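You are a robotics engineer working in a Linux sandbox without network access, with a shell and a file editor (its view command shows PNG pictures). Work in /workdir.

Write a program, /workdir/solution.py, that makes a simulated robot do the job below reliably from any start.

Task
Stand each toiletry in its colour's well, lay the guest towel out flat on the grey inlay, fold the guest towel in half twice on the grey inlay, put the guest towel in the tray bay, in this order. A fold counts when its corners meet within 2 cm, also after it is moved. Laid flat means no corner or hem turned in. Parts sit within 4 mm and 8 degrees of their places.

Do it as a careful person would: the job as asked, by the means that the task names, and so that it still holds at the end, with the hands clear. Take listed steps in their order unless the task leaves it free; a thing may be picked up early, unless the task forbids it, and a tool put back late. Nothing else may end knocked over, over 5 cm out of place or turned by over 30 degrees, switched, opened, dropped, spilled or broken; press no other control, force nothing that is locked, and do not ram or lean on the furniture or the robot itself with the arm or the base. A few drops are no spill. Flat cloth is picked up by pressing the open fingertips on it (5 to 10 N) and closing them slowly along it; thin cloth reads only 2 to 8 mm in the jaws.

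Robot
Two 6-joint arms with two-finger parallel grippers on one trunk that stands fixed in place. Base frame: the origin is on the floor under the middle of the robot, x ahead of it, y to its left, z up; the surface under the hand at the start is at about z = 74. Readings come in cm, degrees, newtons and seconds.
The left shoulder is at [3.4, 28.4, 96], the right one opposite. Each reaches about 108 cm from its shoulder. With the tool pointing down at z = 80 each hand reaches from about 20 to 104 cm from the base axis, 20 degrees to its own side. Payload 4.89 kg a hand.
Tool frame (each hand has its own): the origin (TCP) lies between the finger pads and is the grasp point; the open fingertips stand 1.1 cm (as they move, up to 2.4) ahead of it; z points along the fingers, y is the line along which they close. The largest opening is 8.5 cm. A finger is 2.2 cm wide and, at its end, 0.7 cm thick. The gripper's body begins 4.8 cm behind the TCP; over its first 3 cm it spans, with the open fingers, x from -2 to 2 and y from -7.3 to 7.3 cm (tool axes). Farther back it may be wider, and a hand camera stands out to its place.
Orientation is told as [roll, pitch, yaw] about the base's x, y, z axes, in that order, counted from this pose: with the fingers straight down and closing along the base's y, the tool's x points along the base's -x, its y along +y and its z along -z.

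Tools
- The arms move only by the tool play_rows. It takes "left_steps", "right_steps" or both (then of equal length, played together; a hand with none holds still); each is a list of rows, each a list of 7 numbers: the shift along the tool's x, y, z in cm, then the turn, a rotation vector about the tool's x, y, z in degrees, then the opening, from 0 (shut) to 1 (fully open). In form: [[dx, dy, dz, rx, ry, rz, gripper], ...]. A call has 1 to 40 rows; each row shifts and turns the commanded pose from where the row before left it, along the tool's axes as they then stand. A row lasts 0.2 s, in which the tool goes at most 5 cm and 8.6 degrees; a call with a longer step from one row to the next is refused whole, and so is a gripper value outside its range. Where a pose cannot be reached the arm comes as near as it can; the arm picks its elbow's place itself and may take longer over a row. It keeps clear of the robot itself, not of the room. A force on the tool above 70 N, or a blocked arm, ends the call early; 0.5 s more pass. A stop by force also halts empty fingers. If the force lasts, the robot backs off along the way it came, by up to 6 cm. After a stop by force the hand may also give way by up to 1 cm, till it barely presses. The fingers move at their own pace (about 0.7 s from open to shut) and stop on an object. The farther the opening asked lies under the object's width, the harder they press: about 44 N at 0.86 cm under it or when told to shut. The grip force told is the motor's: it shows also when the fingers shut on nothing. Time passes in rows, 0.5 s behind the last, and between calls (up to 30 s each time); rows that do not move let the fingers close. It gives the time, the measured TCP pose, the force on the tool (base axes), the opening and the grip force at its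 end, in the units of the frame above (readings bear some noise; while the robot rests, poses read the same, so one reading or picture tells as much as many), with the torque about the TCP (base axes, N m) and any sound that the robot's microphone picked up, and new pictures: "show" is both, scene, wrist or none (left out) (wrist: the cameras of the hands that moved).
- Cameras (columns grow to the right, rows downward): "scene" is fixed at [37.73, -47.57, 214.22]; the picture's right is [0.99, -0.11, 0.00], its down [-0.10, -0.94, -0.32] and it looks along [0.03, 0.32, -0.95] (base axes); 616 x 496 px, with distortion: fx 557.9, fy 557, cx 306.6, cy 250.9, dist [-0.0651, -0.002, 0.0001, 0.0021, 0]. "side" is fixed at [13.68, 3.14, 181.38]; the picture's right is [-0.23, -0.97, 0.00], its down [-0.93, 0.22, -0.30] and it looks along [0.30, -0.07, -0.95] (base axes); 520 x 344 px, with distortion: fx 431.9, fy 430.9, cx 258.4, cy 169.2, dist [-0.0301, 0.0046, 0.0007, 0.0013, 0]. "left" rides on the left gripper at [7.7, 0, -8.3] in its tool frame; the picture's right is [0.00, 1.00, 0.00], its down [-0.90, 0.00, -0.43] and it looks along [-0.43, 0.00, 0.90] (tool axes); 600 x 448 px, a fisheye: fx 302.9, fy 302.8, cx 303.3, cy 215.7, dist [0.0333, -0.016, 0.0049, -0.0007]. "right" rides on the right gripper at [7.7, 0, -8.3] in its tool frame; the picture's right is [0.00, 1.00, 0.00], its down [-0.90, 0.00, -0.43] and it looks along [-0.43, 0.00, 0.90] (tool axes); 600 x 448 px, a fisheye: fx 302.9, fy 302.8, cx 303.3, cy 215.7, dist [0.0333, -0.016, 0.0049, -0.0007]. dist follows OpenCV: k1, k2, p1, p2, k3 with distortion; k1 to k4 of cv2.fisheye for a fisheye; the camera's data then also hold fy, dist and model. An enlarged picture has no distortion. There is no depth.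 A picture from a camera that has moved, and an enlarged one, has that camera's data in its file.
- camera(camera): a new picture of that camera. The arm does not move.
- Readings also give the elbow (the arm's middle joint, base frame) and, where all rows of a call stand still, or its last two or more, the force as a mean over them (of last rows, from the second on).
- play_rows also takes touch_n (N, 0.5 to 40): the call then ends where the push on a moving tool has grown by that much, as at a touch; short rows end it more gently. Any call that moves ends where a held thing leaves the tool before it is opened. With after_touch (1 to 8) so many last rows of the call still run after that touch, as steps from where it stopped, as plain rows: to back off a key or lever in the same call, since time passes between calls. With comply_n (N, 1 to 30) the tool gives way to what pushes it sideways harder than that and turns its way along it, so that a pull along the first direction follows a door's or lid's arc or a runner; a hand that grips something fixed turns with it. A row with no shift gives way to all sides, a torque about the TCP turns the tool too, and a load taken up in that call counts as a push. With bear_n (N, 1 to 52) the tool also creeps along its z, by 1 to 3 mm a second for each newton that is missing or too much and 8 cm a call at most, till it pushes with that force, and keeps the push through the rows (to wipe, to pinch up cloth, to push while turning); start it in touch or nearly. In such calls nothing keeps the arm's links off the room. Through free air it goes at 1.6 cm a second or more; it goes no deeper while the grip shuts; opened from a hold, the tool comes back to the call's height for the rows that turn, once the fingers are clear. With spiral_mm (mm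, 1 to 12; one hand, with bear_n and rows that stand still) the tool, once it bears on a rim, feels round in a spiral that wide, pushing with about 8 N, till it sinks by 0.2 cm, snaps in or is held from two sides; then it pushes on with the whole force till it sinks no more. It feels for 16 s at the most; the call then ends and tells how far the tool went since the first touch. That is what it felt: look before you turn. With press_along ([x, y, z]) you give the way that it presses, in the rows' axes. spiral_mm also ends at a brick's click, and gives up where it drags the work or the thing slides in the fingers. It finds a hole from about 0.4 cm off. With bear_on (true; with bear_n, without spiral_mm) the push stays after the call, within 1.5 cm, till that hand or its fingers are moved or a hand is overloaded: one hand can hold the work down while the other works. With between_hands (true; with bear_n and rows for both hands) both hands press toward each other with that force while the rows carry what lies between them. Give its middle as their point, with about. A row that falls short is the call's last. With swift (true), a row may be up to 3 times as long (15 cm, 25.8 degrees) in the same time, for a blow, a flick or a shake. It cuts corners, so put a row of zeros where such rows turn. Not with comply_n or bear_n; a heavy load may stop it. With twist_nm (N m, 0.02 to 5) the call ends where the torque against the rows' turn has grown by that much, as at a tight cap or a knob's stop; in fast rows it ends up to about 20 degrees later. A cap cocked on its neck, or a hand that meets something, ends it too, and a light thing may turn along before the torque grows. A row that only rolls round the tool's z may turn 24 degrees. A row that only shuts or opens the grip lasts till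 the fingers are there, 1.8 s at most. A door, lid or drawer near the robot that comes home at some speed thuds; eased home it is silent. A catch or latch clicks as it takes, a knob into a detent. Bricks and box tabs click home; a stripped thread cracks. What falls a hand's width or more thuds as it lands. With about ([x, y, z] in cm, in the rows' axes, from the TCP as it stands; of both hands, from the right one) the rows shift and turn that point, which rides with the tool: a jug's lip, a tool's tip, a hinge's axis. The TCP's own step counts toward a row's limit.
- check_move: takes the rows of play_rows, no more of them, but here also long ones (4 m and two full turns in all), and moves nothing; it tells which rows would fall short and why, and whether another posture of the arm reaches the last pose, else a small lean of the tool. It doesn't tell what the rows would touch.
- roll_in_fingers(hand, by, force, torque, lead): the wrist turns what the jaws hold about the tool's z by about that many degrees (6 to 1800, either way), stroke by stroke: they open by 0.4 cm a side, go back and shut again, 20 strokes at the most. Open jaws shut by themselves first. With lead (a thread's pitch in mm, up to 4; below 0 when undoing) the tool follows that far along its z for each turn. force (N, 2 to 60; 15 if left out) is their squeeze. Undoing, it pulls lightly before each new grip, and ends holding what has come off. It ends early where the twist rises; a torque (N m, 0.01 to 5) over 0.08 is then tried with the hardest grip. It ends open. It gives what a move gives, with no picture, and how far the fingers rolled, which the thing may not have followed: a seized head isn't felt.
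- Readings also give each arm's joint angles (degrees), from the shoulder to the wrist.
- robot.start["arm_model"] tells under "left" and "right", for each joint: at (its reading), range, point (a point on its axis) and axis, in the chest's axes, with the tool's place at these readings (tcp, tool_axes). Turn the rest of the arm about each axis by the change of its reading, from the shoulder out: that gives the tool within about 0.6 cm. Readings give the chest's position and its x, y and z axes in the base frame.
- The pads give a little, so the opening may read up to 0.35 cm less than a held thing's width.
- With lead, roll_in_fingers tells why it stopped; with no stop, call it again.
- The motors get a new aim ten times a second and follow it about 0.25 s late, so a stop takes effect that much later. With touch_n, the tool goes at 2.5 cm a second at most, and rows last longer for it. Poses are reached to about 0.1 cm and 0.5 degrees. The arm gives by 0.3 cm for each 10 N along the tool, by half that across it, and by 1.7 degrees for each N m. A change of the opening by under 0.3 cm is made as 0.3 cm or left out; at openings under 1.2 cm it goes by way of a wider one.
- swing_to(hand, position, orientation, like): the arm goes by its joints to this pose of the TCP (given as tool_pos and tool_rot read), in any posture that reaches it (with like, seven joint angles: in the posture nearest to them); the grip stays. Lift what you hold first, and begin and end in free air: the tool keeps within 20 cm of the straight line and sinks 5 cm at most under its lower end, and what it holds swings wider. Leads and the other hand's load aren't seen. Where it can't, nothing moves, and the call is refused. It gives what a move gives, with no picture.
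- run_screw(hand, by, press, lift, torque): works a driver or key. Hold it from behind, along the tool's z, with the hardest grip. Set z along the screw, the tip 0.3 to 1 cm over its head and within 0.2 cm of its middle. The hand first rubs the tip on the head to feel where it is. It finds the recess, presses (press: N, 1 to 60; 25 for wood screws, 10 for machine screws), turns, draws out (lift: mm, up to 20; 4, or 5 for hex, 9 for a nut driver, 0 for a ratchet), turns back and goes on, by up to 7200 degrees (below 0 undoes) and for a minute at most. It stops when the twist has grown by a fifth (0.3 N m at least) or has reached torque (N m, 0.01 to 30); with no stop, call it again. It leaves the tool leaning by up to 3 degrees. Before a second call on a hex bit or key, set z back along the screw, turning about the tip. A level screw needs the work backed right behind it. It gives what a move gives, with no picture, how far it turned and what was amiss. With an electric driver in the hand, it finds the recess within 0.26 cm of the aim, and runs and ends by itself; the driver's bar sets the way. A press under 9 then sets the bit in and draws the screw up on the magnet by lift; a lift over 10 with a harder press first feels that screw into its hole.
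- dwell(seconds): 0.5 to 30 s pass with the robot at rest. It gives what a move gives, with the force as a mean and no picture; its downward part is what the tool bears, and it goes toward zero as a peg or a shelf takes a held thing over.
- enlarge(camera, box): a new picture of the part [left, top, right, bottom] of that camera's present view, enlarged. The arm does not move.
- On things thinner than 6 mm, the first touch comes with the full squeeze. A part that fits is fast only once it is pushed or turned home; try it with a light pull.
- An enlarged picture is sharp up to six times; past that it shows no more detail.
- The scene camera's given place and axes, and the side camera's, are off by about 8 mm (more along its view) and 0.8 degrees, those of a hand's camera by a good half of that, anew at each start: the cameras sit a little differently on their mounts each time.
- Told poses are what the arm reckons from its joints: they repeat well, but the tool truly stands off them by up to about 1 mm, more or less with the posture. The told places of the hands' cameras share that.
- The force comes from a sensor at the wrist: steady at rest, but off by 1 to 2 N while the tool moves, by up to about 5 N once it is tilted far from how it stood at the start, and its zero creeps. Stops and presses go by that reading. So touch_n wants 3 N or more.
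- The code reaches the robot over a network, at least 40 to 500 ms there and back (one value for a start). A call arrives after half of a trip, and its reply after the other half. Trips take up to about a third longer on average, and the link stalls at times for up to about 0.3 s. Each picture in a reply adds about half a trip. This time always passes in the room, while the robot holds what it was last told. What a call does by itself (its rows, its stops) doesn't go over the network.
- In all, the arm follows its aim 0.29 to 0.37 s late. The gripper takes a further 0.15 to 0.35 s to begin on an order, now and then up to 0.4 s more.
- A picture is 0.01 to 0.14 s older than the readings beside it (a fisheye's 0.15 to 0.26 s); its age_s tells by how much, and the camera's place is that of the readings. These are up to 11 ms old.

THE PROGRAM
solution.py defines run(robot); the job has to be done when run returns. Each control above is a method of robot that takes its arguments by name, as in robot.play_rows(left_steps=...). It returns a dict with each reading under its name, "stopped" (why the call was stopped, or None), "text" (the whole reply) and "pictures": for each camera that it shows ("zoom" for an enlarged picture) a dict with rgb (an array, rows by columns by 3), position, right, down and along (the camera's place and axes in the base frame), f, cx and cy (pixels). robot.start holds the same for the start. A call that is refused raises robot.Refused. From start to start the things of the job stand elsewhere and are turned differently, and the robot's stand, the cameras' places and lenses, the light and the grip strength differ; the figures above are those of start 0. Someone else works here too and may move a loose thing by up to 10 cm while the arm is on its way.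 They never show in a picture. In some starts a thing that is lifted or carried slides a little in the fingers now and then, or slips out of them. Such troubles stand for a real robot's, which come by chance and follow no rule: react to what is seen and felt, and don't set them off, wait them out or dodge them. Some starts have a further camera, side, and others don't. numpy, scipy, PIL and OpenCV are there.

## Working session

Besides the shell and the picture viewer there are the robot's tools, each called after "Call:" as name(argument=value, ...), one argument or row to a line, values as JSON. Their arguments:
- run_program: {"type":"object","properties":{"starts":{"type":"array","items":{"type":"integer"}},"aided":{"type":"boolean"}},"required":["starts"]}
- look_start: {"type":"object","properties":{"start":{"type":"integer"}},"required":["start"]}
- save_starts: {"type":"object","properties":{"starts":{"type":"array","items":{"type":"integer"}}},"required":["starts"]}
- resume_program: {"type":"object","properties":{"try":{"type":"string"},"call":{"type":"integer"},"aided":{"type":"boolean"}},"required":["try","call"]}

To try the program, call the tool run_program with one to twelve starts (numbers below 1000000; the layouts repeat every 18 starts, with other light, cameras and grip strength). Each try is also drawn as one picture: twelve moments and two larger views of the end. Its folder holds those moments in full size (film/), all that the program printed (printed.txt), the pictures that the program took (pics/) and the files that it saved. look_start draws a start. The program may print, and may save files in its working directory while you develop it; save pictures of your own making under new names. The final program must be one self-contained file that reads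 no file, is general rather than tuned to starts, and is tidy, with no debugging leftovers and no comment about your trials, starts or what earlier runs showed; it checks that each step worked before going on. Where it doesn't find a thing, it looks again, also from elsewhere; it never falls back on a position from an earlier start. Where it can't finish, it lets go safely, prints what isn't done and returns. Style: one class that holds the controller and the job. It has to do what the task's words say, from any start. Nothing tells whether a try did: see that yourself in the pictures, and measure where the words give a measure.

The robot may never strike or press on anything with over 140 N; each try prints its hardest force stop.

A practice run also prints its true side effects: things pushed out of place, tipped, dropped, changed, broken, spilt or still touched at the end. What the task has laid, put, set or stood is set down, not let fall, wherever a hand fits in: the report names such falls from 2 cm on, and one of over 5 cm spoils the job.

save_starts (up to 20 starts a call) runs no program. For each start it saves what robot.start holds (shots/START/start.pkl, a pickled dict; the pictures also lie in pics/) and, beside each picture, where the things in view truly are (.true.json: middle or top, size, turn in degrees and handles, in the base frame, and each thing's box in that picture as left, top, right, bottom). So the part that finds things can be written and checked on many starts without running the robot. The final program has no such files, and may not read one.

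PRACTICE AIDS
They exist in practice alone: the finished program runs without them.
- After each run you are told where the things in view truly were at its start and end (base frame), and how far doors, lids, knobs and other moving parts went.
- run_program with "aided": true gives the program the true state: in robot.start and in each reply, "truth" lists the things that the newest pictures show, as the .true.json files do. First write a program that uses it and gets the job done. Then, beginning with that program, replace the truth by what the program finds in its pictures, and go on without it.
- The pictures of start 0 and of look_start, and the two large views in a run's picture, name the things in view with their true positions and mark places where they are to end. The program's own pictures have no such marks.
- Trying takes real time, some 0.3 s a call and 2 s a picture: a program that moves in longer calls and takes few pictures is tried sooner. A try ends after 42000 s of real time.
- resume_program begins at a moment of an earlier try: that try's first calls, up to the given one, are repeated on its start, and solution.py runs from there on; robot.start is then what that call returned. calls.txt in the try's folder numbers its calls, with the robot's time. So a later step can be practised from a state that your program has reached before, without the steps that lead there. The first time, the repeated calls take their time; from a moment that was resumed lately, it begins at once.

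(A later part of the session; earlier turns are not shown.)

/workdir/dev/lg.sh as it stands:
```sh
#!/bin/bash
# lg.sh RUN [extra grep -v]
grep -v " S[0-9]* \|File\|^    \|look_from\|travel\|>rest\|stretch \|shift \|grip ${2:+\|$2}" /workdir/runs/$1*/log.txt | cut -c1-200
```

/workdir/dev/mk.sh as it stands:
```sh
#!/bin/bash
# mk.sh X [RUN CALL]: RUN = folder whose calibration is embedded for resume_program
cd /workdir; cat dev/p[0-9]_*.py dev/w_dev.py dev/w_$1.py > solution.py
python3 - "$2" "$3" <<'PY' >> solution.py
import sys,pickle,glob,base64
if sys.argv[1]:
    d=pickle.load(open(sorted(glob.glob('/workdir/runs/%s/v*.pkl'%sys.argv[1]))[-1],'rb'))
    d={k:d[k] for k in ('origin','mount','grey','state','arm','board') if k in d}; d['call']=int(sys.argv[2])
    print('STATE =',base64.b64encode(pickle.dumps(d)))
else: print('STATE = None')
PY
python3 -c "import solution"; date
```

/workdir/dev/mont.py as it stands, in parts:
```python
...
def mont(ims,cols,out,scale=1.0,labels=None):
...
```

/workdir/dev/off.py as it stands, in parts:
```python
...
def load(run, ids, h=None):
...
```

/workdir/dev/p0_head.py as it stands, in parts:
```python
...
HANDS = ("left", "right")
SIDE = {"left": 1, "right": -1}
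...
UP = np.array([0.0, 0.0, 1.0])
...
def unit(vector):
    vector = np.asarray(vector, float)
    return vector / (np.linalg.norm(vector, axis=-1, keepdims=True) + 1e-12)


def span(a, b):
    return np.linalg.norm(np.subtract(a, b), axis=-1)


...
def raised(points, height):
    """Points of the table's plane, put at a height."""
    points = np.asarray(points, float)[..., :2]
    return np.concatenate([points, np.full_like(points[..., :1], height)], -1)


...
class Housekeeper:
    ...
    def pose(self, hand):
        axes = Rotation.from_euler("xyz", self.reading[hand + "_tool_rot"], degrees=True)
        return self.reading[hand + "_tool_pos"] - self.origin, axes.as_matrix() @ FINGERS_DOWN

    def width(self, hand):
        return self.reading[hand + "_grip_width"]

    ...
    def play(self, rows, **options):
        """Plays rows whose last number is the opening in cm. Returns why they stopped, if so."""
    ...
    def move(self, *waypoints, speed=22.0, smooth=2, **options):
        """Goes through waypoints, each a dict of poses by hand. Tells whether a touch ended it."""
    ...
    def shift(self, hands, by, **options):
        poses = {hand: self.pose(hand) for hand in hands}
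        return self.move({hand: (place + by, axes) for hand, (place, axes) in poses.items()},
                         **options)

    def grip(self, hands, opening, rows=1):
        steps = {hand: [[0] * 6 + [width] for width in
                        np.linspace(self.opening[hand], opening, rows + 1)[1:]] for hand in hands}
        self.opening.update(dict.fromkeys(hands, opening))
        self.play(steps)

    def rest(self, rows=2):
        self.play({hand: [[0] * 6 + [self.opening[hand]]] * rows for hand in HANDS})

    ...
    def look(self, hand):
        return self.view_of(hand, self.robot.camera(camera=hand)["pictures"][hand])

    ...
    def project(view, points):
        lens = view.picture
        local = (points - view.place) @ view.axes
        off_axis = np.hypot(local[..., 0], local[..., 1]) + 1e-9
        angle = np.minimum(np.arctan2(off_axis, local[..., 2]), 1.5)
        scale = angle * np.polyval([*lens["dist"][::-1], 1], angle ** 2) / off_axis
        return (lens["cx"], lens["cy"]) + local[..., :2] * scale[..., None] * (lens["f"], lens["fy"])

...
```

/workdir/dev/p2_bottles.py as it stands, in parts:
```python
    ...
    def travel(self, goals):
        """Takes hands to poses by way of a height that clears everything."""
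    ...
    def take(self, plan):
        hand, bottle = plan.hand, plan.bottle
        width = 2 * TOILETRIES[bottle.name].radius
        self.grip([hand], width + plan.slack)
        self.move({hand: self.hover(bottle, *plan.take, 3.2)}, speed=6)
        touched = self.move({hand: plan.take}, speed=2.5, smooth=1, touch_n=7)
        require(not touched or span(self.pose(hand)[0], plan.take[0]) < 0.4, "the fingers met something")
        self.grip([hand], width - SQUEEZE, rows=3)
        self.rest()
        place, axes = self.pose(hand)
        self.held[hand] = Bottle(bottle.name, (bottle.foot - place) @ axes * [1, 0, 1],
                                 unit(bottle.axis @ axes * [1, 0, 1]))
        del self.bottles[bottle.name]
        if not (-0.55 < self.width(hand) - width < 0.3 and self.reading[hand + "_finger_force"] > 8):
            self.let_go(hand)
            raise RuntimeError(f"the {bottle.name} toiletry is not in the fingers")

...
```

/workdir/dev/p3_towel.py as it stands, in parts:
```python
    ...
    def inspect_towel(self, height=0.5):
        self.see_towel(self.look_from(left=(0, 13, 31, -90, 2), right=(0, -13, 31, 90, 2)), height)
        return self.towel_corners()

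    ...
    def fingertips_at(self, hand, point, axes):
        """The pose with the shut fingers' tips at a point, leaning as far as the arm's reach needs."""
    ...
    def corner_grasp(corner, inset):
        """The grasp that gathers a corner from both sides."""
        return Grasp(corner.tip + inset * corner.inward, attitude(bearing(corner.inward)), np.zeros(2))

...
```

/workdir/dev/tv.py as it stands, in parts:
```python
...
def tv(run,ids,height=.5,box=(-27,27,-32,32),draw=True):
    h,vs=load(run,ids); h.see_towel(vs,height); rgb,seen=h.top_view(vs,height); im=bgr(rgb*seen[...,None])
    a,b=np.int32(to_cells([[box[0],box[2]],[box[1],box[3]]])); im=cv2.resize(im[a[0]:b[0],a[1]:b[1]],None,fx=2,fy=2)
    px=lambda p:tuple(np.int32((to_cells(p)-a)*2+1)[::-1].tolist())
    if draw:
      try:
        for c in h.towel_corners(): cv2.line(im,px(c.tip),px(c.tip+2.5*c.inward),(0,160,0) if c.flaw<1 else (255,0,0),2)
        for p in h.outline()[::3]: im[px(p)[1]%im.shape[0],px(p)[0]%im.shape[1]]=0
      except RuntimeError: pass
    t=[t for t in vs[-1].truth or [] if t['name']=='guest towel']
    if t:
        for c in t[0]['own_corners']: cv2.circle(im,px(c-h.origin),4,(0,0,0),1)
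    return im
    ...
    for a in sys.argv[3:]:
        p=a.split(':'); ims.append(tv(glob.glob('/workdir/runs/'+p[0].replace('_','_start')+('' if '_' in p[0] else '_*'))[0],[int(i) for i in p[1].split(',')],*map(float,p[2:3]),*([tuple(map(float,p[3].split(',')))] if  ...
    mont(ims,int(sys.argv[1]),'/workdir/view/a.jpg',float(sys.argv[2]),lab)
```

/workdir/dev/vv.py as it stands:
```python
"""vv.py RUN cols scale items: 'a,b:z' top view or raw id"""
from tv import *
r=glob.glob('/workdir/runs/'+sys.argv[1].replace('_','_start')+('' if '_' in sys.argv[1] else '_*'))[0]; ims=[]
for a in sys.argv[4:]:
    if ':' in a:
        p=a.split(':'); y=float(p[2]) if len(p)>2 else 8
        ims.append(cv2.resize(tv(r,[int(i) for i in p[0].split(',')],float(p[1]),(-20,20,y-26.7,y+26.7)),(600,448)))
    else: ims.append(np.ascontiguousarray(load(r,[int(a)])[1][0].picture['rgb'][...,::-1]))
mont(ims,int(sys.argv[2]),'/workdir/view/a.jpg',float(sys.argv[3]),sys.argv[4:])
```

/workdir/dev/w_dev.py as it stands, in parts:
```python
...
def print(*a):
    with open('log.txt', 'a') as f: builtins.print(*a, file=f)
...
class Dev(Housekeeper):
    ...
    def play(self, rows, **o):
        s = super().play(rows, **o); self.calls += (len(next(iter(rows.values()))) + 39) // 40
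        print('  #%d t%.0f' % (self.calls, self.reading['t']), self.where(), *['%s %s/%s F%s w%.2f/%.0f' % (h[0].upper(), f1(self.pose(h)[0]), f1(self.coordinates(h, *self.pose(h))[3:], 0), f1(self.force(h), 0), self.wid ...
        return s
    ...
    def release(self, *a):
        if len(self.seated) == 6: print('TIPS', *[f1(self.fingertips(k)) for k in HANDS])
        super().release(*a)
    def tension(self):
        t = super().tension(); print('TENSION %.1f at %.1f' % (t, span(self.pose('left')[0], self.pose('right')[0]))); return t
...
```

```bash
cd /workdir/dev && ./lg.sh 029 " V[0-9]\|>grip\|TENSION"
```

```text
TRUE  -7.3,-0.6,0.3 | 5.2,-7.9,0.3 | 8.1,4.3,0.3 | -19.3,0.9,0.3 top 7.0 open 0.26 
SEEN area 338 -18.9,0.8 12 f1.8 s0.8 | -8.9,-8.9 74 f1.3 s0.8 | 4.6,-8.2 136 f0.6 s-0.1 | 7.8,4.4 -157 f0.6 s-0.9 | -11.9,8.7 -79 f3.0 s-0.4
SQUARED False sides 25.2,12.9,20.2,10.5 out 4.6 in 0.6
  #250 t584 lay_out>unfold>pinch L -16.5,1.3,2.7/-0,0,12 F-1,1,10 w0.36/22 
  #251 t589 lay_out>unfold>trail_out L -6.0,-7.1,53.6/-22,-12,-60 F-1,0,-2 w0.31/35 
  #252 t594 lay_out>unfold>trail_out L -5.9,26.0,32.1/0,-0,-90 F-1,0,1 w0.28/35 
TRUE  -3.6,25.4,4.8 | 0.7,-5.9,0.3 | -7.5,15.9,0.3 | -7.7,26.6,27.3 top 30.5 open 0.31 
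  #256 t608 lay_out>unfold>pinch R 1.0,-3.5,2.7/0,-0,87 F1,-0,9 w0.39/25 
  #269 t627 lay_out>unfold>drag_over_edge L -27.0,22.7,14.5/-0,0,-90 F-1,-0,1 w0.28/35 R -27.1,-22.6,14.4/0,-0,90 F0,1,0 w0.36/25 
  #270 t632 lay_out>unfold>drag_over_edge L 11.9,22.7,3.6/-0,-0,-90 F-2,1,1 w0.31/35 R 12.0,-22.7,3.4/0,0,90 F-1,0,2 w0.39/25 
TIPS 11.9,22.7,1.1 12.0,-22.6,0.9
  #272 t636 lay_out>unfold>release L 11.9,22.7,10.5/-0,-0,-90 F-1,0,-0 w4.00/0 
TRUE  -11.5,11.1,0.3 | 11.4,-25.1,1.2 | -11.2,-10.9,0.3 | 10.1,24.5,0.3 top 3.3 open 0.57 
SEEN area 707 -11.1,-10.9 14 f0.3 s0.9 | 12.4,-22.7 130 f1.3 s0.0 | 11.6,0.0 129 f0.6 s0.0 | 12.6,22.1 -122 f1.6 s0.9 | -11.5,11.3 -16 f0.3 s-0.9
  #276 t650 lay_out>unfold>pinch L -8.7,11.3,2.7/-0,-0,-65 F-3,-2,10 w0.39/34 
  #287 t668 spread_towel>lay_out>drag_over_edge L -27.1,20.5,19.5/-0,-0,-90 F-1,-2,0 w0.39/35 R -25.9,-20.4,19.5/0,0,125 F0,3,0 w0.36/24 
  #288 t672 spread_towel>lay_out>drag_over_edge L 9.9,20.4,3.3/0,0,-90 F-2,-2,2 w0.39/35 R 11.2,-20.6,3.5/0,0,125 F0,3,2 w0.36/24 
TIPS 9.9,20.4,0.9 11.2,-20.6,1.1
  #290 t681 spread_towel>lay_out>release L 14.0,20.4,10.3/0,0,-90 F-1,0,1 w2.83/0 R 15.2,-20.5,10.4/0,0,125 F0,1,0 w2.77/0 
TRUE  13.2,21.2,0.8 | 12.7,-21.3,2.5 | -14.7,-23.4,0.3 | -16.3,21.4,0.4 top 2.5 open 0.97 
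SEEN area 1289 -14.6,-23.4 50 f0.3 s0.9 | 12.3,-21.0 146 f1.1 s-0.9 | 13.0,21.3 -138 f0.3 s0.9 | -15.8,21.6 -44 f0.5 s-0.9
SQUARED False sides 27.1,42.3,28.7,45.0 out 1.6 in 0.4
  #295 t696 spread_towel>lay_out>pinch L -13.3,20.1,2.6/-0,-0,-98 F-3,-1,11 w0.39/35 R -12.1,-21.9,2.7/0,-0,99 F-1,0,7 w0.39/34 
  #308 t715 spread_towel>lay_out>drag_over_edge L -26.9,21.8,19.4/-0,0,-90 F-1,-7,0 w0.39/35 R -27.0,-22.0,19.4/-0,-0,90 F1,6,0 w0.39/35 
  #309 t719 spread_towel>lay_out>drag_over_edge L 10.0,21.8,3.5/0,0,-90 F-1,-5,0 w0.39/35 R 10.0,-21.7,3.5/-0,-0,90 F-0,4,1 w0.39/34 
TIPS 10.0,21.8,1.1 10.0,-21.7,1.1
  #311 t725 spread_towel>lay_out>release L 14.0,21.9,10.5/0,0,-90 F-0,-0,-0 w2.83/0 R 14.0,-21.8,10.4/-0,0,90 F0,0,0 w2.80/0 
TRUE  -16.4,21.7,0.3 | -14.9,-19.7,3.2 | 13.4,-22.5,1.0 | 13.1,22.0,1.1 top 3.3 open 0.99 
SEEN area 1313 -16.1,-19.6 35 f2.3 s0.0 | 13.5,-22.7 133 f0.4 s-0.8 | 13.1,22.2 -137 f0.3 s0.9 | -16.0,21.6 -46 f0.5 s-0.9
SQUARED False sides 29.7,44.9,29.1,41.2 out 1.4 in 1.2
  #316 t738 spread_towel>lay_out>pinch L 10.6,20.8,2.8/-0,-0,-88 F2,-2,10 w0.31/35 R 10.9,-21.5,2.7/-0,-0,89 F3,1,10 w0.25/35 
  #327 t756 spread_towel>lay_out>drag_over_edge L -27.0,21.9,19.4/-0,0,-90 F-1,-5,0 w0.28/35 R -26.9,-21.9,19.4/0,-0,90 F1,5,0 w0.25/35 
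  #328 t760 spread_towel>lay_out>drag_over_edge L 10.0,22.0,3.5/0,0,-90 F-1,-5,1 w0.28/35 R 10.0,-21.9,3.4/0,-0,90 F0,5,0 w0.25/35 
TIPS 10.0,22.0,1.1 10.0,-21.9,1.0
  #330 t764 spread_towel>lay_out>release L 13.9,22.1,10.5/0,-0,-90 F-1,-1,1 w2.77/0 R 14.0,-21.9,10.5/-0,-0,90 F0,0,-0 w2.77/0 
TRUE  -17.3,22.7,0.3 | -16.4,-18.9,3.5 | 11.8,-21.9,0.5 | 12.0,22.7,0.7 top 3.5 open 0.98 
SEEN area 1310 -17.9,-18.6 35 f2.2 s0.0 | 11.4,-22.0 138 f0.3 s-0.9 | 11.7,22.8 -137 f0.1 s0.9 | -17.0,22.8 -47 f0.3 s-0.9
SQUARED False sides 29.5,44.8,28.8,41.4 out 1.8 in 1.0
  #336 t786 lay_out>unfold>pinch R -15.1,21.0,2.7/-0,-0,-47 F0,0,9 w0.48/28 
  #337 t791 lay_out>unfold>trail_out R -6.0,6.9,53.5/22,-13,60 F1,1,1 w0.45/28 
  #338 t796 lay_out>unfold>trail_out R -6.0,-26.0,32.2/-0,-0,90 F0,0,0 w0.45/27 
TRUE  -5.8,-29.1,29.9 | -3.0,-13.4,0.4 | -0.4,2.6,0.3 | -9.1,-26.7,5.1 top 30.8 open 0.27 
  #342 t810 lay_out>unfold>pinch L -2.0,0.2,2.7/-1,-0,-108 F-1,-0,11 w0.48/26 
  #357 t832 lay_out>unfold>drag_over_edge L -26.9,22.8,14.4/-0,-0,-90 F-1,-1,0 w0.48/25 R -27.0,-22.8,14.5/-0,0,90 F0,0,0 w0.45/28 
  #358 t836 lay_out>unfold>drag_over_edge L 12.0,22.7,3.4/0,0,-90 F-2,-1,1 w0.48/25 R 12.0,-23.0,3.5/-0,-0,90 F-0,0,1 w0.45/28 
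TIPS 12.0,22.7,1.0 12.0,-23.0,1.1
  #360 t841 lay_out>unfold>release R 11.9,-23.0,10.5/0,-0,90 F0,0,0 w3.95/0 
TRUE  12.6,-25.9,0.7 | -9.1,8.1,0.8 | 12.1,25.6,1.6 | -7.2,-5.7,0.7 top 4.3 open 0.46 
SEEN area 588 -7.2,-5.9 -3 f3.1 s0.9 | 12.6,-22.6 134 f0.9 s-0.5 | 9.8,-0.0 -132 f2.4 s0.0 | 13.5,23.6 -130 f2.3 s0.8 | -9.1,8.5 1 f2.1 s0.0
  #364 t855 lay_out>unfold>pinch R -5.5,-6.6,2.7/0,0,88 F-2,-0,11 w0.25/18 
  #383 t882 spread_towel>lay_out>drag_over_edge L -25.8,21.5,19.5/-0,0,-125 F-1,-6,1 w0.48/26 R -26.9,-21.6,19.4/0,0,90 F0,5,0 w0.25/18 
  #384 t886 spread_towel>lay_out>drag_over_edge L 11.2,21.6,3.5/-0,-0,-125 F-1,-6,1 w0.48/26 R 10.0,-21.6,3.5/0,0,90 F0,6,1 w0.25/18 
TIPS 11.2,21.6,1.0 9.9,-21.6,1.1
  #386 t895 spread_towel>lay_out>release L 15.2,21.7,10.3/0,0,-125 F-1,-1,0 w2.83/0 R 13.9,-21.7,10.6/-0,-0,90 F0,0,-0 w2.80/0 
TRUE  -17.6,-20.5,0.3 | -14.5,21.0,1.0 | 14.1,22.4,0.3 | 11.7,-21.5,1.0 top 2.0 open 0.97 
SEEN area 1283 -17.6,-20.6 45 f0.2 s0.9 | 11.2,-22.0 134 f0.5 s-0.9 | 13.7,22.4 -140 f0.4 s0.9 | -14.3,21.0 -35 f2.1 s-0.9
SQUARED False sides 28.8,44.4,28.0,41.7 out 1.6 in 0.6
  #391 t909 spread_towel>lay_out>pinch L 11.2,21.1,2.7/0,-0,-92 F2,-0,10 w0.39/35 R 8.9,-20.3,2.7/0,-0,85 F3,-1,9 w0.59/10 
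  #400 t925 spread_towel>lay_out>drag_over_edge L -27.0,21.3,19.4/-0,0,-90 F-1,-5,0 w0.39/35 R -27.0,-21.4,19.5/0,-0,90 F0,4,0 w0.28/35 
  #401 t929 spread_towel>lay_out>drag_over_edge L 10.0,21.3,3.6/0,0,-90 F-1,-4,0 w0.39/35 R 9.9,-21.3,3.4/0,0,90 F-0,4,1 w0.28/35 
TIPS 10.0,21.3,1.1 9.9,-21.3,0.9
  #403 t934 spread_towel>lay_out>release L 14.0,21.5,10.5/-0,0,-90 F-1,-1,1 w2.77/0 R 13.9,-21.2,10.3/-0,0,90 F0,-0,0 w2.80/0 
TRUE  -16.8,-22.4,0.3 | -16.4,19.4,1.1 | 12.3,22.6,0.3 | 12.8,-21.6,0.5 top 1.9 open 0.99 
SEEN area 1302 -16.6,-22.5 46 f0.2 s0.9 | 12.3,-21.8 138 f0.2 s-0.9 | 12.2,22.9 -135 f0.5 s0.9 | -16.4,19.3 -29 f1.9 s-0.9
SQUARED False sides 29.0,44.7,28.8,41.8 out 1.2 in 1.0
  #408 t946 spread_towel>lay_out>pinch L 9.8,21.5,2.7/0,-0,-88 F2,0,10 w0.39/35 R 9.9,-20.8,2.8/-0,-0,90 F3,1,10 w0.31/35 
  #419 t964 spread_towel>lay_out>drag_over_edge L -26.9,21.5,19.4/-0,-0,-90 F-1,-4,0 w0.39/35 R -27.0,-21.6,19.4/-0,-0,90 F0,4,0 w0.28/35 
  #420 t968 spread_towel>lay_out>drag_over_edge L 10.0,21.4,3.4/-0,-0,-90 F-1,-4,1 w0.39/34 R 10.0,-21.7,3.3/-0,0,90 F-0,3,1 w0.28/35 
TIPS 10.0,21.4,1.0 10.0,-21.7,0.9
  #422 t973 spread_towel>lay_out>release L 13.9,21.5,10.4/-0,-0,-90 F-0,-1,0 w2.80/0 R 14.1,-21.8,10.4/-0,0,90 F0,-0,0 w2.83/0 
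TRUE  -16.8,-22.6,0.3 | -16.4,19.2,1.0 | 12.2,22.5,0.3 | 12.9,-21.7,0.6 top 1.9 open 0.98 
SEEN area 1301 -16.6,-22.8 46 f0.3 s0.9 | 12.3,-22.0 139 f0.2 s-0.9 | 11.9,22.8 -134 f0.4 s0.9 | -16.2,19.2 -30 f1.9 s-0.9
SQUARED False sides 28.9,44.8,28.3,42.0 out 1.2 in 0.8
  #428 t998 lay_out>unfold>pinch L -14.7,-21.1,2.7/-0,-0,46 F-1,0,10 w0.84/3 
  #429 t1004 lay_out>unfold>trail_out L -5.9,-7.0,53.5/-22,-12,-60 F-0,-0,-1 w0.39/26 
  #430 t1008 lay_out>unfold>trail_out L -5.9,26.1,32.0/0,0,-90 F-0,-1,0 w0.39/25 
TRUE  -5.7,28.3,30.5 | -7.6,12.5,1.8 | -3.8,-8.2,0.3 | -8.2,30.4,3.8 top 31.0 open 0.34 
  #434 t1022 lay_out>unfold>pinch R -4.1,-5.9,2.7/0,-0,93 F1,-1,10 w0.45/30 
  #449 t1044 lay_out>unfold>drag_over_edge L -27.0,22.6,14.4/0,-0,-90 F-1,-1,0 w0.39/25 R -27.0,-22.8,14.5/-0,0,90 F0,0,0 w0.45/30 
  #450 t1048 lay_out>unfold>drag_over_edge L 12.1,22.6,3.4/-0,-0,-90 F-1,-1,2 w0.39/25 R 11.9,-22.4,3.5/0,-0,90 F0,-0,1 w0.45/31 
TIPS 12.1,22.6,1.0 11.9,-22.4,1.0
  #452 t1053 lay_out>unfold>release L 12.0,22.6,10.4/-0,-0,-90 F-1,-0,1 w4.00/0 
TRUE  12.5,25.1,1.1 | -7.5,-9.1,4.6 | 11.9,-25.0,1.6 | -12.1,10.8,0.5 top 4.6 open 0.53 
SEEN area 649 -7.6,-10.9 28 f2.1 s0.0 | 12.2,-22.9 121 f1.2 s0.0 | 10.0,0.4 136 f0.5 s0.0 | 12.4,21.2 -127 f1.1 s0.8 | -11.8,11.1 -14 f0.3 s-0.9
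  #456 t1067 lay_out>unfold>pinch L -8.9,11.0,2.8/-0,-0,-66 F-1,-3,11 w0.31/35 
  #465 t1082 spread_towel>lay_out>drag_over_edge L -27.1,20.4,19.5/0,0,-90 F0,-5,0 w0.28/35 R -25.8,-20.6,19.5/0,0,125 F-0,4,0 w0.45/30 
  #466 t1086 spread_towel>lay_out>drag_over_edge L 10.0,20.4,3.4/0,0,-90 F-0,-3,1 w0.28/35 R 11.2,-20.4,3.6/-0,-0,125 F-1,3,2 w0.45/31 
TIPS 9.9,20.4,1.0 11.3,-20.4,1.1
  #468 t1091 spread_towel>lay_out>release L 14.0,20.5,10.3/0,-0,-90 F-0,-0,0 w2.83/0 R 15.2,-20.6,10.4/-1,-0,125 F0,-0,0 w2.83/0 
TRUE  -16.9,19.7,0.3 | -10.1,-20.8,3.9 | 17.5,-21.1,0.7 | 12.8,21.5,0.5 top 3.9 open 0.94 
SEEN area 1249 -11.0,-20.7 50 f2.6 s0.0 | 17.6,-21.0 137 f0.3 s-0.9 | 12.4,21.6 -138 f0.4 s0.9 | -16.6,19.8 -40 f0.2 s-0.9
SQUARED False sides 28.6,42.9,29.0,40.9 out 1.6 in 1.6
  #473 t1104 spread_towel>lay_out>pinch L 10.1,20.4,2.8/0,-0,-87 F2,-0,10 w0.48/9 R 14.8,-19.9,2.7/-0,-0,98 F2,-0,10 w0.28/35 
  #484 t1122 spread_towel>lay_out>drag_over_edge L -27.0,21.4,19.5/-0,-0,-90 F0,-4,0 w0.48/8 R -27.0,-21.5,19.4/-0,0,91 F0,4,0 w0.25/35 
  #485 t1126 spread_towel>lay_out>drag_over_edge L 10.0,21.4,3.4/-0,0,-90 F-0,-3,1 w0.48/8 R 10.0,-21.5,3.5/-0,-0,90 F-0,3,1 w0.25/34 
TIPS 10.0,21.4,1.0 10.1,-21.5,1.0
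  #487 t1131 spread_towel>lay_out>release L 14.0,21.5,10.3/0,-0,-90 F0,-1,0 w2.80/0 R 14.0,-21.4,10.5/-0,-0,90 F0,-0,0 w2.80/0 
TRUE  -17.1,23.0,0.3 | -15.9,-18.2,4.2 | 12.0,-21.8,0.7 | 12.2,22.6,0.3 top 4.2 open 0.97 
SEEN area 1308 -17.6,-17.9 36 f2.4 s0.0 | 11.7,-22.1 140 f0.6 s-0.9 | 12.0,22.9 -138 f0.4 s0.9 | -16.9,22.8 -48 f0.3 s-0.9
SQUARED False sides 29.6,44.9,28.8,40.8 out 2.2 in 0.8
  #492 t1144 spread_towel>lay_out>pinch L 9.5,21.6,2.7/0,-1,-90 F3,-0,10 w0.39/35 R 9.3,-20.7,2.7/-0,0,89 F2,0,9 w0.31/14 
  #503 t1161 spread_towel>lay_out>drag_over_edge L -26.9,21.9,19.4/-0,-0,-90 F-0,-7,1 w0.39/35 R -26.9,-22.0,19.4/-0,0,90 F0,7,1 w0.28/12 
  #504 t1165 spread_towel>lay_out>drag_over_edge L 9.9,22.0,3.5/0,0,-90 F-0,-7,1 w0.39/34 R 10.0,-21.8,3.5/0,-0,90 F-0,6,1 w0.28/13 
TIPS 9.9,22.0,1.1 10.0,-21.7,1.0
  #506 t1172 spread_towel>lay_out>release L 13.9,22.1,10.4/0,-0,-90 F0,-0,0 w2.80/0 R 14.0,-21.8,10.5/-0,-0,90 F-0,-0,-0 w2.77/0 
TRUE  -17.0,23.4,0.3 | -16.2,-17.8,4.0 | 11.7,-22.0,0.6 | 12.5,22.4,0.4 top 4.0 open 0.98 
SEEN area 1306 -17.6,-17.5 34 f2.3 s0.0 | 11.4,-22.2 133 f0.3 s-0.9 | 12.3,22.6 -139 f0.3 s0.9 | -16.6,23.6 -46 f0.3 s-0.9
SQUARED False sides 29.5,44.8,28.9,41.1 out 2.0 in 0.8
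  #512 t1192 lay_out>unfold>pinch R -14.8,21.8,2.7/0,-0,-46 F-0,-0,11 w0.45/24 
  #513 t1198 lay_out>unfold>trail_out R -6.1,7.0,53.6/22,-12,60 F1,-0,1 w0.39/22 
  #514 t1203 lay_out>unfold>trail_out R -6.0,-26.1,32.0/-0,-0,90 F1,0,0 w0.39/22 
TRUE  -5.9,-28.6,30.5 | -5.5,-9.8,1.0 | -3.2,1.4,0.3 | -12.0,-21.7,5.3 top 30.8 open 0.24 
  #518 t1216 lay_out>unfold>pinch L -3.6,-0.4,3.3/-0,0,-100 F-1,1,10 w1.12/35 
  #545 t1252 lay_out>unfold>drag_over_edge L -27.1,22.8,14.4/-0,-0,-90 F-0,-2,0 w0.95/29 R -27.0,-22.8,14.3/-0,-0,90 F-0,2,1 w0.39/23 
  #546 t1256 lay_out>unfold>drag_over_edge L 12.0,22.7,3.5/-0,0,-90 F-2,-2,5 w0.95/30 R 12.0,-22.9,3.5/-0,0,90 F-0,2,1 w0.39/23 
TIPS 12.0,22.7,1.1 12.0,-22.9,1.1
  #548 t1261 lay_out>unfold>release R 12.0,-22.9,10.5/-0,-0,90 F0,0,-0 w4.03/0 
TRUE  11.5,-22.7,1.2 | 10.1,14.5,1.5 | 12.1,24.8,1.0 | 1.9,2.5,0.3 top 3.6 open 0.27 
SEEN area 313 12.9,-22.8 102 f8.8 s0.0 | 15.2,1.1 -126 f0.8 s0.0 | 14.1,25.4 -98 f1.6 s0.0 | 9.5,23.0 -37 f5.5 s0.0 | 4.7,16.4 -31 f1.8 s0.0 | 1.8,2.3 -19 f1.4 s0.0
lay_out: the towel shows no flap
FAILED lay_out
TIPS 12.0,22.7,1.1 -3.4,-10.1,17.6
  #552 t1271 free_hands>put_towel_down>release L 12.0,22.8,10.3/-0,0,-90 F1,-1,-0 w4.03/0 
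TRUE  11.5,-22.7,1.2 | 10.0,14.6,1.5 | 11.7,24.6,0.4 | 1.9,2.5,0.3 top 3.7 open 0.29 
SEEN area 387 11.8,-22.6 94 f3.4 s0.0 | 13.6,25.9 -121 f0.9 s0.9 | 8.1,23.0 -33 f2.8 s-0.9 | 1.8,2.3 -22 f1.3 s0.7
SQUARED False sides 0.0,48.5,6.2,45.8 out 8.0 in 0.4
  #558 t1296 lay_out>unfold>pinch L 11.5,-20.1,2.5/-6,-8,94 F-5,0,10 w0.45/35 
  #559 t1302 lay_out>unfold>trail_out L -6.0,-6.8,53.5/-22,-12,-60 F0,0,-2 w0.45/35 
  #560 t1307 lay_out>unfold>trail_out L -5.8,26.1,32.1/0,-0,-90 F0,-0,1 w0.39/35 
TRUE  -5.7,28.0,30.6 | -5.8,19.1,1.8 | -6.6,-5.4,0.7 | -3.6,29.1,7.2 top 31.6 open 0.3 
  #564 t1321 lay_out>unfold>pinch R -7.0,-3.1,2.6/0,-0,93 F-0,1,10 w0.45/34 
  #579 t1343 lay_out>unfold>drag_over_edge L -27.0,23.1,14.5/0,0,-90 F0,-1,-0 w0.45/35 R -26.9,-23.0,14.4/-0,-0,90 F0,-0,0 w0.45/35 
  #580 t1347 lay_out>unfold>drag_over_edge L 12.0,23.2,3.5/0,0,-90 F-0,-0,0 w0.45/35 R 11.9,-23.0,3.4/-0,-0,90 F-0,0,1 w0.45/35 
TIPS 12.0,23.2,1.1 11.9,-23.0,1.0
  #582 t1352 lay_out>unfold>release L 12.0,23.2,10.4/0,0,-90 F0,-0,0 w4.03/0 
TRUE  11.5,25.6,0.8 | -6.2,-8.0,4.8 | 12.2,-25.3,2.7 | -7.2,9.0,0.8 top 4.8 open 0.41 
SEEN area 508 -7.1,-9.4 19 f2.0 s0.0 | 12.3,-24.8 108 f2.1 s0.0 | 8.4,0.1 139 f2.2 s0.0 | 12.9,22.6 -132 f3.2 s-0.3 | -7.2,9.3 -10 f0.3 s-0.9
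  #586 t1366 lay_out>unfold>pinch L -4.3,9.5,2.7/0,-0,-61 F0,-3,9 w0.28/35 
  #601 t1388 spread_towel>lay_out>drag_over_edge L -27.2,19.8,19.5/-0,0,-90 F0,-4,-1 w0.25/35 R -25.8,-20.0,19.4/-0,0,125 F0,3,1 w0.45/35 
  #602 t1392 spread_towel>lay_out>drag_over_edge L 10.2,19.9,3.6/-0,-0,-90 F0,-4,0 w0.25/34 R 11.2,-19.8,3.6/-0,-0,125 F-0,3,1 w0.45/35 
TIPS 10.2,19.9,1.2 11.2,-19.8,1.1
  #604 t1397 spread_towel>lay_out>release L 14.2,20.0,10.6/-0,-0,-90 F-0,-0,-0 w2.80/0 R 15.3,-19.8,10.5/0,-0,125 F1,0,0 w2.77/0 
TRUE  -13.4,19.4,0.3 | 1.5,2.9,4.8 | 12.2,-20.3,3.1 | 12.2,20.1,0.6 top 5.2 open 0.37 
SEEN area 498 12.2,-19.8 104 f3.3 s-0.3 | 12.5,20.6 -130 f0.8 s0.9 | -13.6,18.8 -41 f4.1 s0.8
SQUARED False sides 0.0,40.4,26.1,46.4 out 2.8 in 3.4
  #610 t1417 lay_out>unfold>pinch L -11.6,17.2,2.6/0,-0,-40 F3,-1,9 w0.64/23 
  #611 t1422 lay_out>unfold>trail_out L -5.8,-6.9,53.6/-22,-12,-60 F-0,-1,-2 w0.64/22 
  #612 t1427 lay_out>unfold>trail_out L -5.8,26.0,31.8/-0,0,-90 F0,-1,-0 w0.64/23 
TRUE  -5.1,28.0,30.7 | -2.3,19.8,1.9 | -3.7,-6.7,1.1 | 2.6,29.8,10.6 top 32.2 open 0.22 
  #616 t1441 lay_out>unfold>pinch R -4.4,-4.4,2.6/-0,0,109 F-1,-1,10 w0.48/26 
  #637 t1470 lay_out>unfold>drag_over_edge L -27.0,22.6,14.3/0,0,-90 F0,-2,-0 w0.64/22 R -27.0,-22.6,14.5/0,0,90 F1,0,0 w0.48/26 
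  #638 t1474 lay_out>unfold>drag_over_edge L 12.2,22.6,3.6/-0,-0,-90 F0,-1,1 w0.64/22 R 12.1,-22.8,3.5/-0,0,90 F0,0,0 w0.48/26 
TIPS 12.2,22.6,1.2 12.1,-22.8,1.1
  #640 t1479 lay_out>unfold>release L 12.1,22.6,10.6/-0,-0,-90 F1,-1,-0 w4.00/0 
TRUE  14.4,24.9,0.3 | -5.1,-8.3,4.8 | 12.4,-25.2,2.4 | -5.8,11.7,0.3 top 4.8 open 0.41 
SEEN area 500 11.9,-22.3 117 f1.4 s0.0 | 9.0,-0.1 132 f1.5 s0.0 | 16.1,23.8 -133 f7.6 s-0.3 | -5.7,11.9 -20 f0.1 s-0.9 | -6.2,-10.0 23 f1.9 s0.0
  #644 t1494 lay_out>unfold>pinch L -2.8,11.8,2.7/-0,-0,-67 F-1,-2,11 w0.36/35 
  #655 t1511 spread_towel>lay_out>drag_over_edge L -27.1,19.4,19.5/0,-0,-90 F-0,-4,0 w0.31/35 R -25.9,-19.6,19.5/0,-0,125 F1,3,0 w0.48/26 
  #656 t1515 spread_towel>lay_out>drag_over_edge L 10.0,19.3,3.4/-0,0,-90 F0,-4,2 w0.31/35 R 11.1,-19.6,3.3/-0,0,125 F-0,3,1 w0.48/26 
TIPS 10.0,19.3,1.0 11.1,-19.6,0.9
  #658 t1520 spread_towel>lay_out>release L 14.0,19.4,10.3/-0,0,-90 F0,-1,-0 w2.77/0 R 15.1,-19.5,10.3/0,0,125 F0,1,0 w2.80/0 
Traceback (most recent call last):
RuntimeError: the towel does not come to lie flat
```

```bash
cd /workdir/dev; grep " V[0-9]" ../runs/029*/log.txt | awk '{print $1,$2,substr($4,1,22)}' | head -24 | xargs; python3 tv.py 4 0.55 029:5,6 029:7,8 029:9,10 029:13,14 029:15,16 029:21,22 029:20 029:12
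```

```text
#246 V1 spread_towel>inspect_t #247 V2 spread_towel>inspect_t #254 V3 lay_out>unfold>look_fr #274 V4 lay_out>unfold>look_fr #292 V5 spread_towel>inspect_t #293 V6 spread_towel>inspect_t #313 V7 spread_towel>inspect_t #314 V8 spread_towel>inspect_t #332 V9 spread_towel>inspect_t #333 V10 spread_towel>inspect_t #340 V11 lay_out>unfold>look_fr #362 V12 lay_out>unfold>look_fr #388 V13 spread_towel>inspect_t #389 V14 spread_towel>inspect_t #405 V15 spread_towel>inspect_t #406 V16 spread_towel>inspect_t #424 V17 spread_towel>inspect_t #425 V18 spread_towel>inspect_t #432 V19 lay_out>unfold>look_fr #454 V20 lay_out>unfold>look_fr #470 V21 spread_towel>inspect_t #471 V22 spread_towel>inspect_t #489 V23 spread_towel>inspect_t #490 V24 spread_towel>inspect_t
```

View /workdir/view/a.jpg

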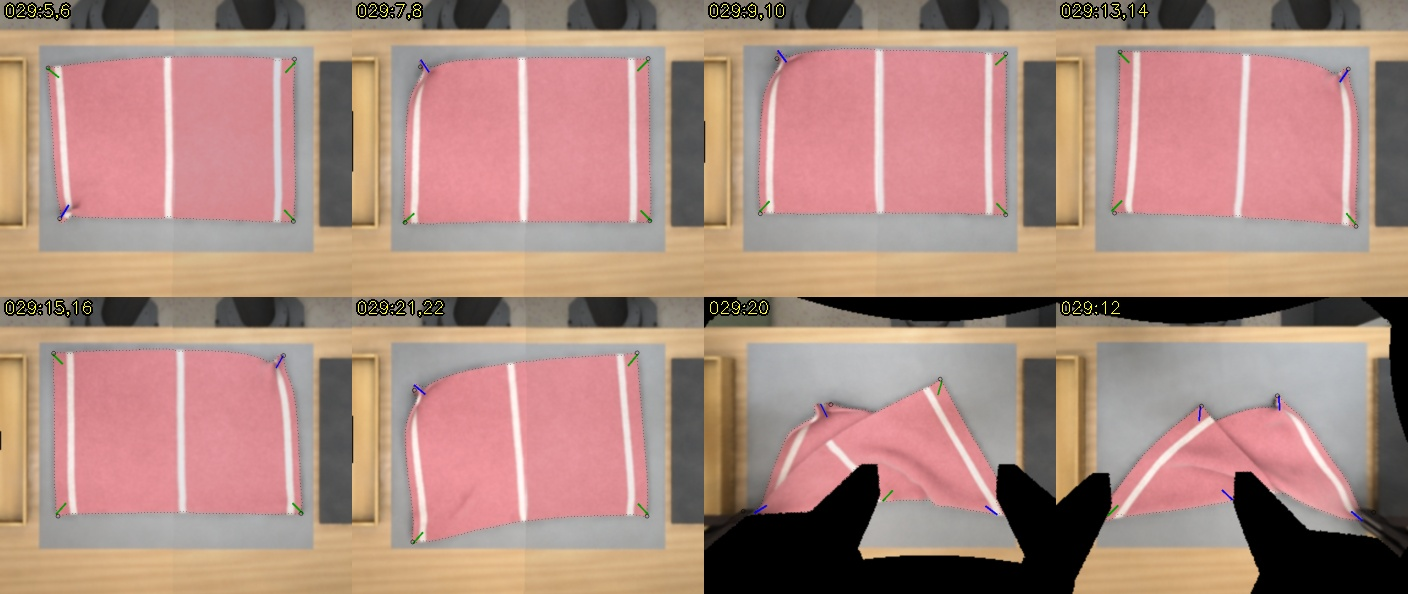

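```bash
cd /workdir/dev && cat > zc.py <<'EOF'
"""zoom on true corner: zc.py cols RUN:id:corner ..."""
from tv import *
ims=[]
for a in sys.argv[2:]:
    r,i,c=a.split(':'); h,(v,)=load(glob.glob('/workdir/runs/'+r.replace('_','_start')+('' if '_' in r else '_*'))[0],[int(i)])
    p=h.project(v,np.array(h.T['guest towel']['own_corners'][int(c)])-h.origin)
    ims.append(cv2.resize(cv2.getRectSubPix(np.ascontiguousarray(v.picture['rgb'][...,::-1]),(110,110),tuple(p)),(330,330),interpolation=cv2.INTER_CUBIC))
mont(ims,int(sys.argv[1]),'/workdir/view/a.jpg',1,sys.argv[2:])
EOF
python3 zc.py 4 029:6:1 029:8:1 029:15:1 029:24:1; grep -h "TRUE\|pinch [LR]" ../runs/014_start12/log.txt | cut -c1-120 | head -20
```

```text
TRUE  -7.3,-0.6,0.3 | 5.2,-7.9,0.3 | 8.1,4.3,0.3 | -19.3,0.9,0.3 top 7.0 open 0.26 
  #250 t584 trail_out>pinch_corners>pinch L -16.5,1.4,2.7/-0,0,12 F-2,1,7 w0.39/28 
TRUE  -4.6,26.2,5.3 | -1.9,-0.9,0.3 | -9.6,13.7,0.3 | -5.3,28.3,28.5 top 30.5 open 0.27 
  #256 t606 unfold>pinch_corners>pinch R 0.5,-0.7,2.8/0,-0,85 F-1,-1,8 w0.59/28 
TRUE  -9.5,8.2,0.3 | 11.0,-24.2,1.1 | -10.0,-11.9,0.3 | 13.5,24.9,1.7 top 3.7 open 0.56 
  #276 t654 unfold>pinch_corners>pinch L -6.9,7.9,2.7/-0,-0,-10 F-0,-1,7 w0.87/4 
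TRUE  10.2,19.1,0.9 | 16.3,-23.1,0.4 | -12.1,-22.5,0.3 | -9.4,22.1,0.4 top 3.1 open 0.89 
```

View /workdir/view/a.jpg

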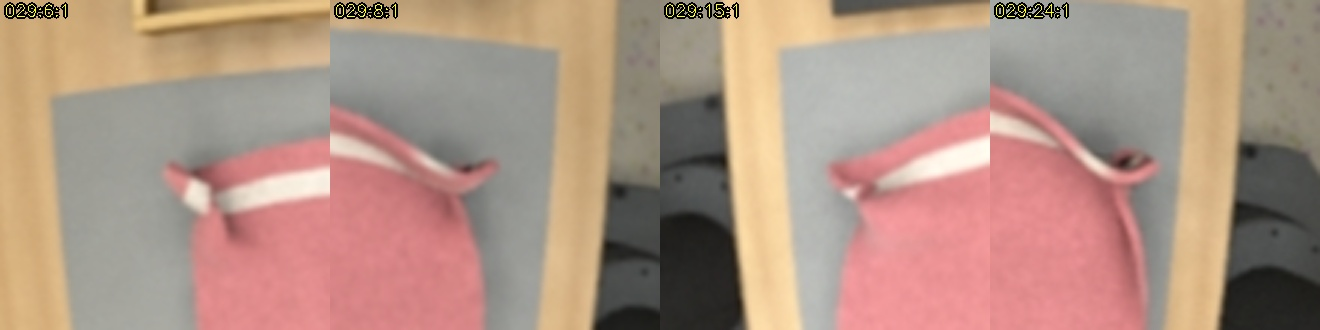

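```bash
cd /workdir/dev; cat > w_k.py <<'EOF'
def main(h):
    C = h.inspect_towel(); k = min(C, key=lambda c: span(c.tip, (12, -21)))
    for inset, f in ((3.0, 10), (4.2, 20)):
        g = h.corner_grasp(k._replace(inward=unit([-1, 1])), inset); h.opening['right'] = 1.3
        h.travel({'right': h.fingertips_at('right', raised(g.spot, 2.5), g.axes)})
        h.play({'right': [[0] * 6 + [1.3]] * 10 + [[0] * 6 + [w] for w in np.linspace(1.3, 5.5, 8)] + [[0] * 6 + [5.5]] * 3}, bear_n=f); h.opening['right'] = 5.5
        h.look('right'); h.shift(['right'], 6 * UP); h.look('right')
    for w in (0.75, 0.6, 0.45):
        C = h.inspect_towel(); G = {k: h.corner_grasp(max(C, key=lambda c: c.tip @ [-1, s]), 2.8) for k, s in SIDE.items()}
        h.opening.update(left=4.5, right=4.5); h.travel({k: h.fingertips_at(k, raised(g.spot, 1.7), g.axes) for k, g in G.items()})
        h.play({k: [[0] * 6 + [4.5]] * 8 + [[0] * 6 + [x] for x in np.linspace(4.5, w, 6)[1:]] + [[0] * 6 + [w]] * 4 for k in HANDS}, bear_n=10); h.opening.update(left=w, right=w)
        h.shift(HANDS, 6 * UP); t0 = h.tension()
        for i in range(9):
            try: h.move({k: (h.pose(k)[0] + [0, .3 * s, 0], h.pose(k)[1]) for k, s in SIDE.items()}, speed=3, smooth=1)
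            except RuntimeError as e: print('PULL', e); break
            t = h.tension() - t0; print('PULL', w, '%.1f' % t, *['%.2f/%.0f' % (h.width(k), h.reading[k + '_finger_force']) for k in HANDS])
            if t > 12: break
        h.move({k: h.fingertips_at(k, raised(g.spot, 1), g.axes) for k, g in G.items()}); h.release(HANDS)
    h.grip(HANDS, .6, rows=4); h.rest(5); print('PULL empty', h.width('left'), h.reading['left_finger_force'])
    h.inspect_towel()
EOF
./mk.sh k 029_start12 290; python3 vv.py 029 3 0.6 3 11 19 25 29 33
```

```text
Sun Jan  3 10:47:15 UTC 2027
```

View /workdir/view/a.jpg

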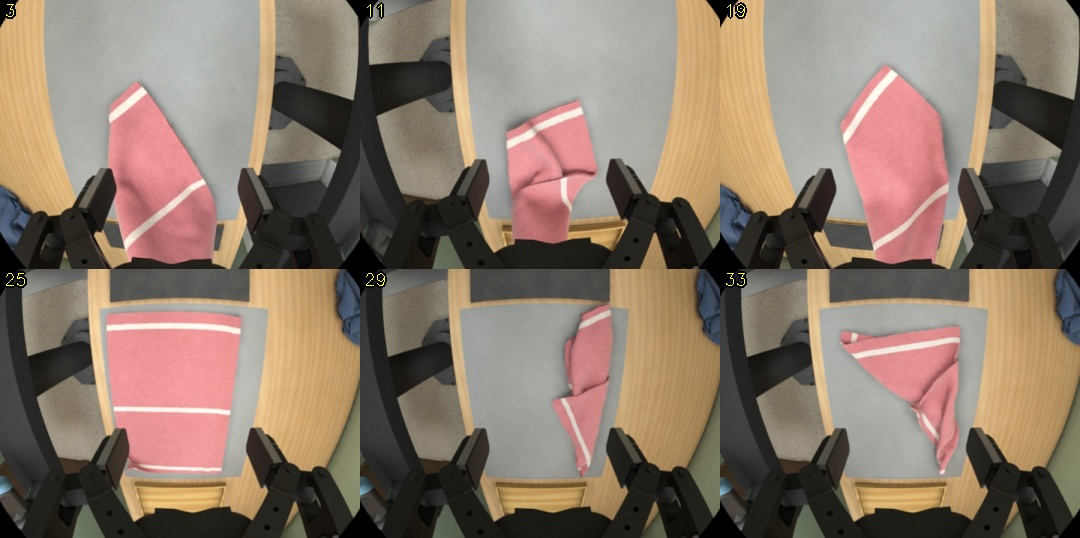

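Call:
resume_program(
  try="029_start12",
  call=290,
  aided=true,
)

```text
start 12: the program ran to its end; ended at 729 s after 12 calls; force stops 0; side effects: none; picture: runs/030_start12/film.png
truly, at the start (base frame, cm): bath oil flask middle [66.5, 25.1, 78.7], turned -90.0 degrees; mouthwash flask middle [51.7, 21.4, 78.4], turned -152.0 degrees; hand cream flask middle [59.8, 16.6, 75.3], turned -180.0 degrees; bath salts jar middle [63.5, 30.2, 77.7], turned -176.0 degrees; sun lotion flask middle [79.5, 31.4, 75.2], turned -93.0 degrees; lip balm pot middle [48.6, 30.3, 77.3], turned -82.0 degrees; guest towel middle [57.5, -6.3, 76.4], its own corners [[53.6, -6.6, 74.3], [66.1, -13.9, 74.3], [69.0, -1.7, 74.3], [41.6, -5.1, 74.3]], 26% lying open; grey inlay top [61.0, -6.0, 74.0], turned -90.0 degrees; tray bay top [60.0, -43.1, 74.6], turned -90.0 degrees; work board middle [60.0, 25.5, 74.4], turned -90.0 degrees; bath tray middle [60.0, -46.5, 75.1], turned -90.0 degrees; letter box door of flat 8 middle [44.2, -69.6, 100.7], turned to 0.0 degrees (shut 0.0, open 88.0); letter flap of flat 8 middle [44.2, -69.6, 104.0], turned to -0.0 degrees (shut 0.0, open 80.0); letter box door of flat 7 middle [71.2, -69.6, 100.7], turned to 0.0 degrees (shut 0.0, open 88.0); letter flap of flat 7 middle [71.2, -69.6, 104.0], turned to -0.0 degrees (shut 0.0, open 80.0); letter box door of flat 6 middle [44.2, -69.6, 113.2], turned to 0.0 degrees (shut 0.0, open 88.0)
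truly, at the end (base frame, cm): bath oil flask middle [72.2, -55.1, 78.4], turned 165.0 degrees; mouthwash flask middle [67.4, -55.1, 78.1], turned 148.0 degrees; hand cream flask middle [62.5, -55.1, 78.0], turned 161.0 degrees; bath salts jar middle [57.5, -55.1, 77.4], turned 64.0 degrees; sun lotion flask middle [52.7, -55.1, 78.2], turned -41.0 degrees; lip balm pot middle [47.8, -55.1, 77.0], turned 158.0 degrees; guest towel middle [59.6, -6.8, 74.3], its own corners [[74.1, 15.2, 74.8], [75.4, -26.0, 75.2], [46.6, -29.6, 74.3], [44.5, 15.3, 74.4]], 98% lying open; grey inlay top [61.0, -6.0, 74.0], turned -90.0 degrees; tray bay top [60.0, -43.1, 74.6], turned -90.0 degrees; bath tray middle [60.0, -46.5, 75.1], turned -90.0 degrees; work board middle [60.0, 25.5, 74.4], turned -90.0 degrees
truly, parts that move: letter box door of flat 8 turns from 0 (shut) to 88 (open) degrees: 0 at the start, 0 to 0 on the way, 0 at the end; letter flap of flat 8 turns from 0 (shut) to 80 (open) degrees: -0 at the start, -0 to -0 on the way, -0 at the end; letter box door of flat 7 turns from 0 (shut) to 88 (open) degrees: 0 at the start, 0 to 0 on the way, 0 at the end; letter flap of flat 7 turns from 0 (shut) to 80 (open) degrees: -0 at the start, -0 to -0 on the way, -0 at the end; letter box door of flat 6 turns from 0 (shut) to 88 (open) degrees: 0 at the start, 0 to 0 on the way, 0 at the end; letter box lock of flat 7 turns from 0 (shut) to 90 (open) degrees: 0 at the start, 0 to 0 on the way, 0 at the end; letter box lock of flat 8 turns from 0 (shut) to 90 (open) degrees: 0 at the start, 0 to 0 on the way, 0 at the end
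^^^^
  File "solution.py", line 178, in require
    raise RuntimeError(complaint)
RuntimeError: stopped in row 3 (right hand): the held thing left the tool; the commanded pose is now the measured one

None fails 0 real 579
```

```bash
cd /workdir/dev && grep "PULL\|TRUE\|Error\|SEEN" ../runs/030*/log.txt | cut -c1-140
```

```text
TRUE  13.2,21.2,0.8 | 12.7,-21.3,2.5 | -14.7,-23.4,0.3 | -16.3,21.4,0.4 top 2.5 open 0.97 
SEEN area 1287 -14.7,-23.4 51 f0.2 s0.9 | 12.5,-20.9 144 f0.9 s-0.9 | 13.0,21.2 -137 f0.3 s0.9 | -15.8,21.5 -46 f0.3 s-0.9
TRUE  13.2,21.2,0.8 | 12.9,-20.5,1.7 | -14.7,-23.4,0.3 | -16.3,21.4,0.4 top 1.8 open 0.98 
TRUE  13.2,21.2,0.8 | 13.7,-20.3,1.3 | -14.7,-23.4,0.3 | -16.3,21.4,0.4 top 1.8 open 0.98 
TRUE  13.2,21.2,0.8 | 14.6,-19.9,1.1 | -14.3,-23.6,0.3 | -16.4,21.3,0.4 top 1.5 open 0.98 
    raise RuntimeError(complaint)
RuntimeError: stopped in row 3 (right hand): the held thing left the tool; the commanded pose is now the measured one
```

```bash
cd /workdir/dev && python3 - <<'EOF'
s=open('w_k.py').read()
s=s[:s.index("    C = h.inspect")]+s[s.index("    for w in (0.75"):]
open('w_k.py','w').write(s)
EOF
./mk.sh k 015_start12 314
```

```text
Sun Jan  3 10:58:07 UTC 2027
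```

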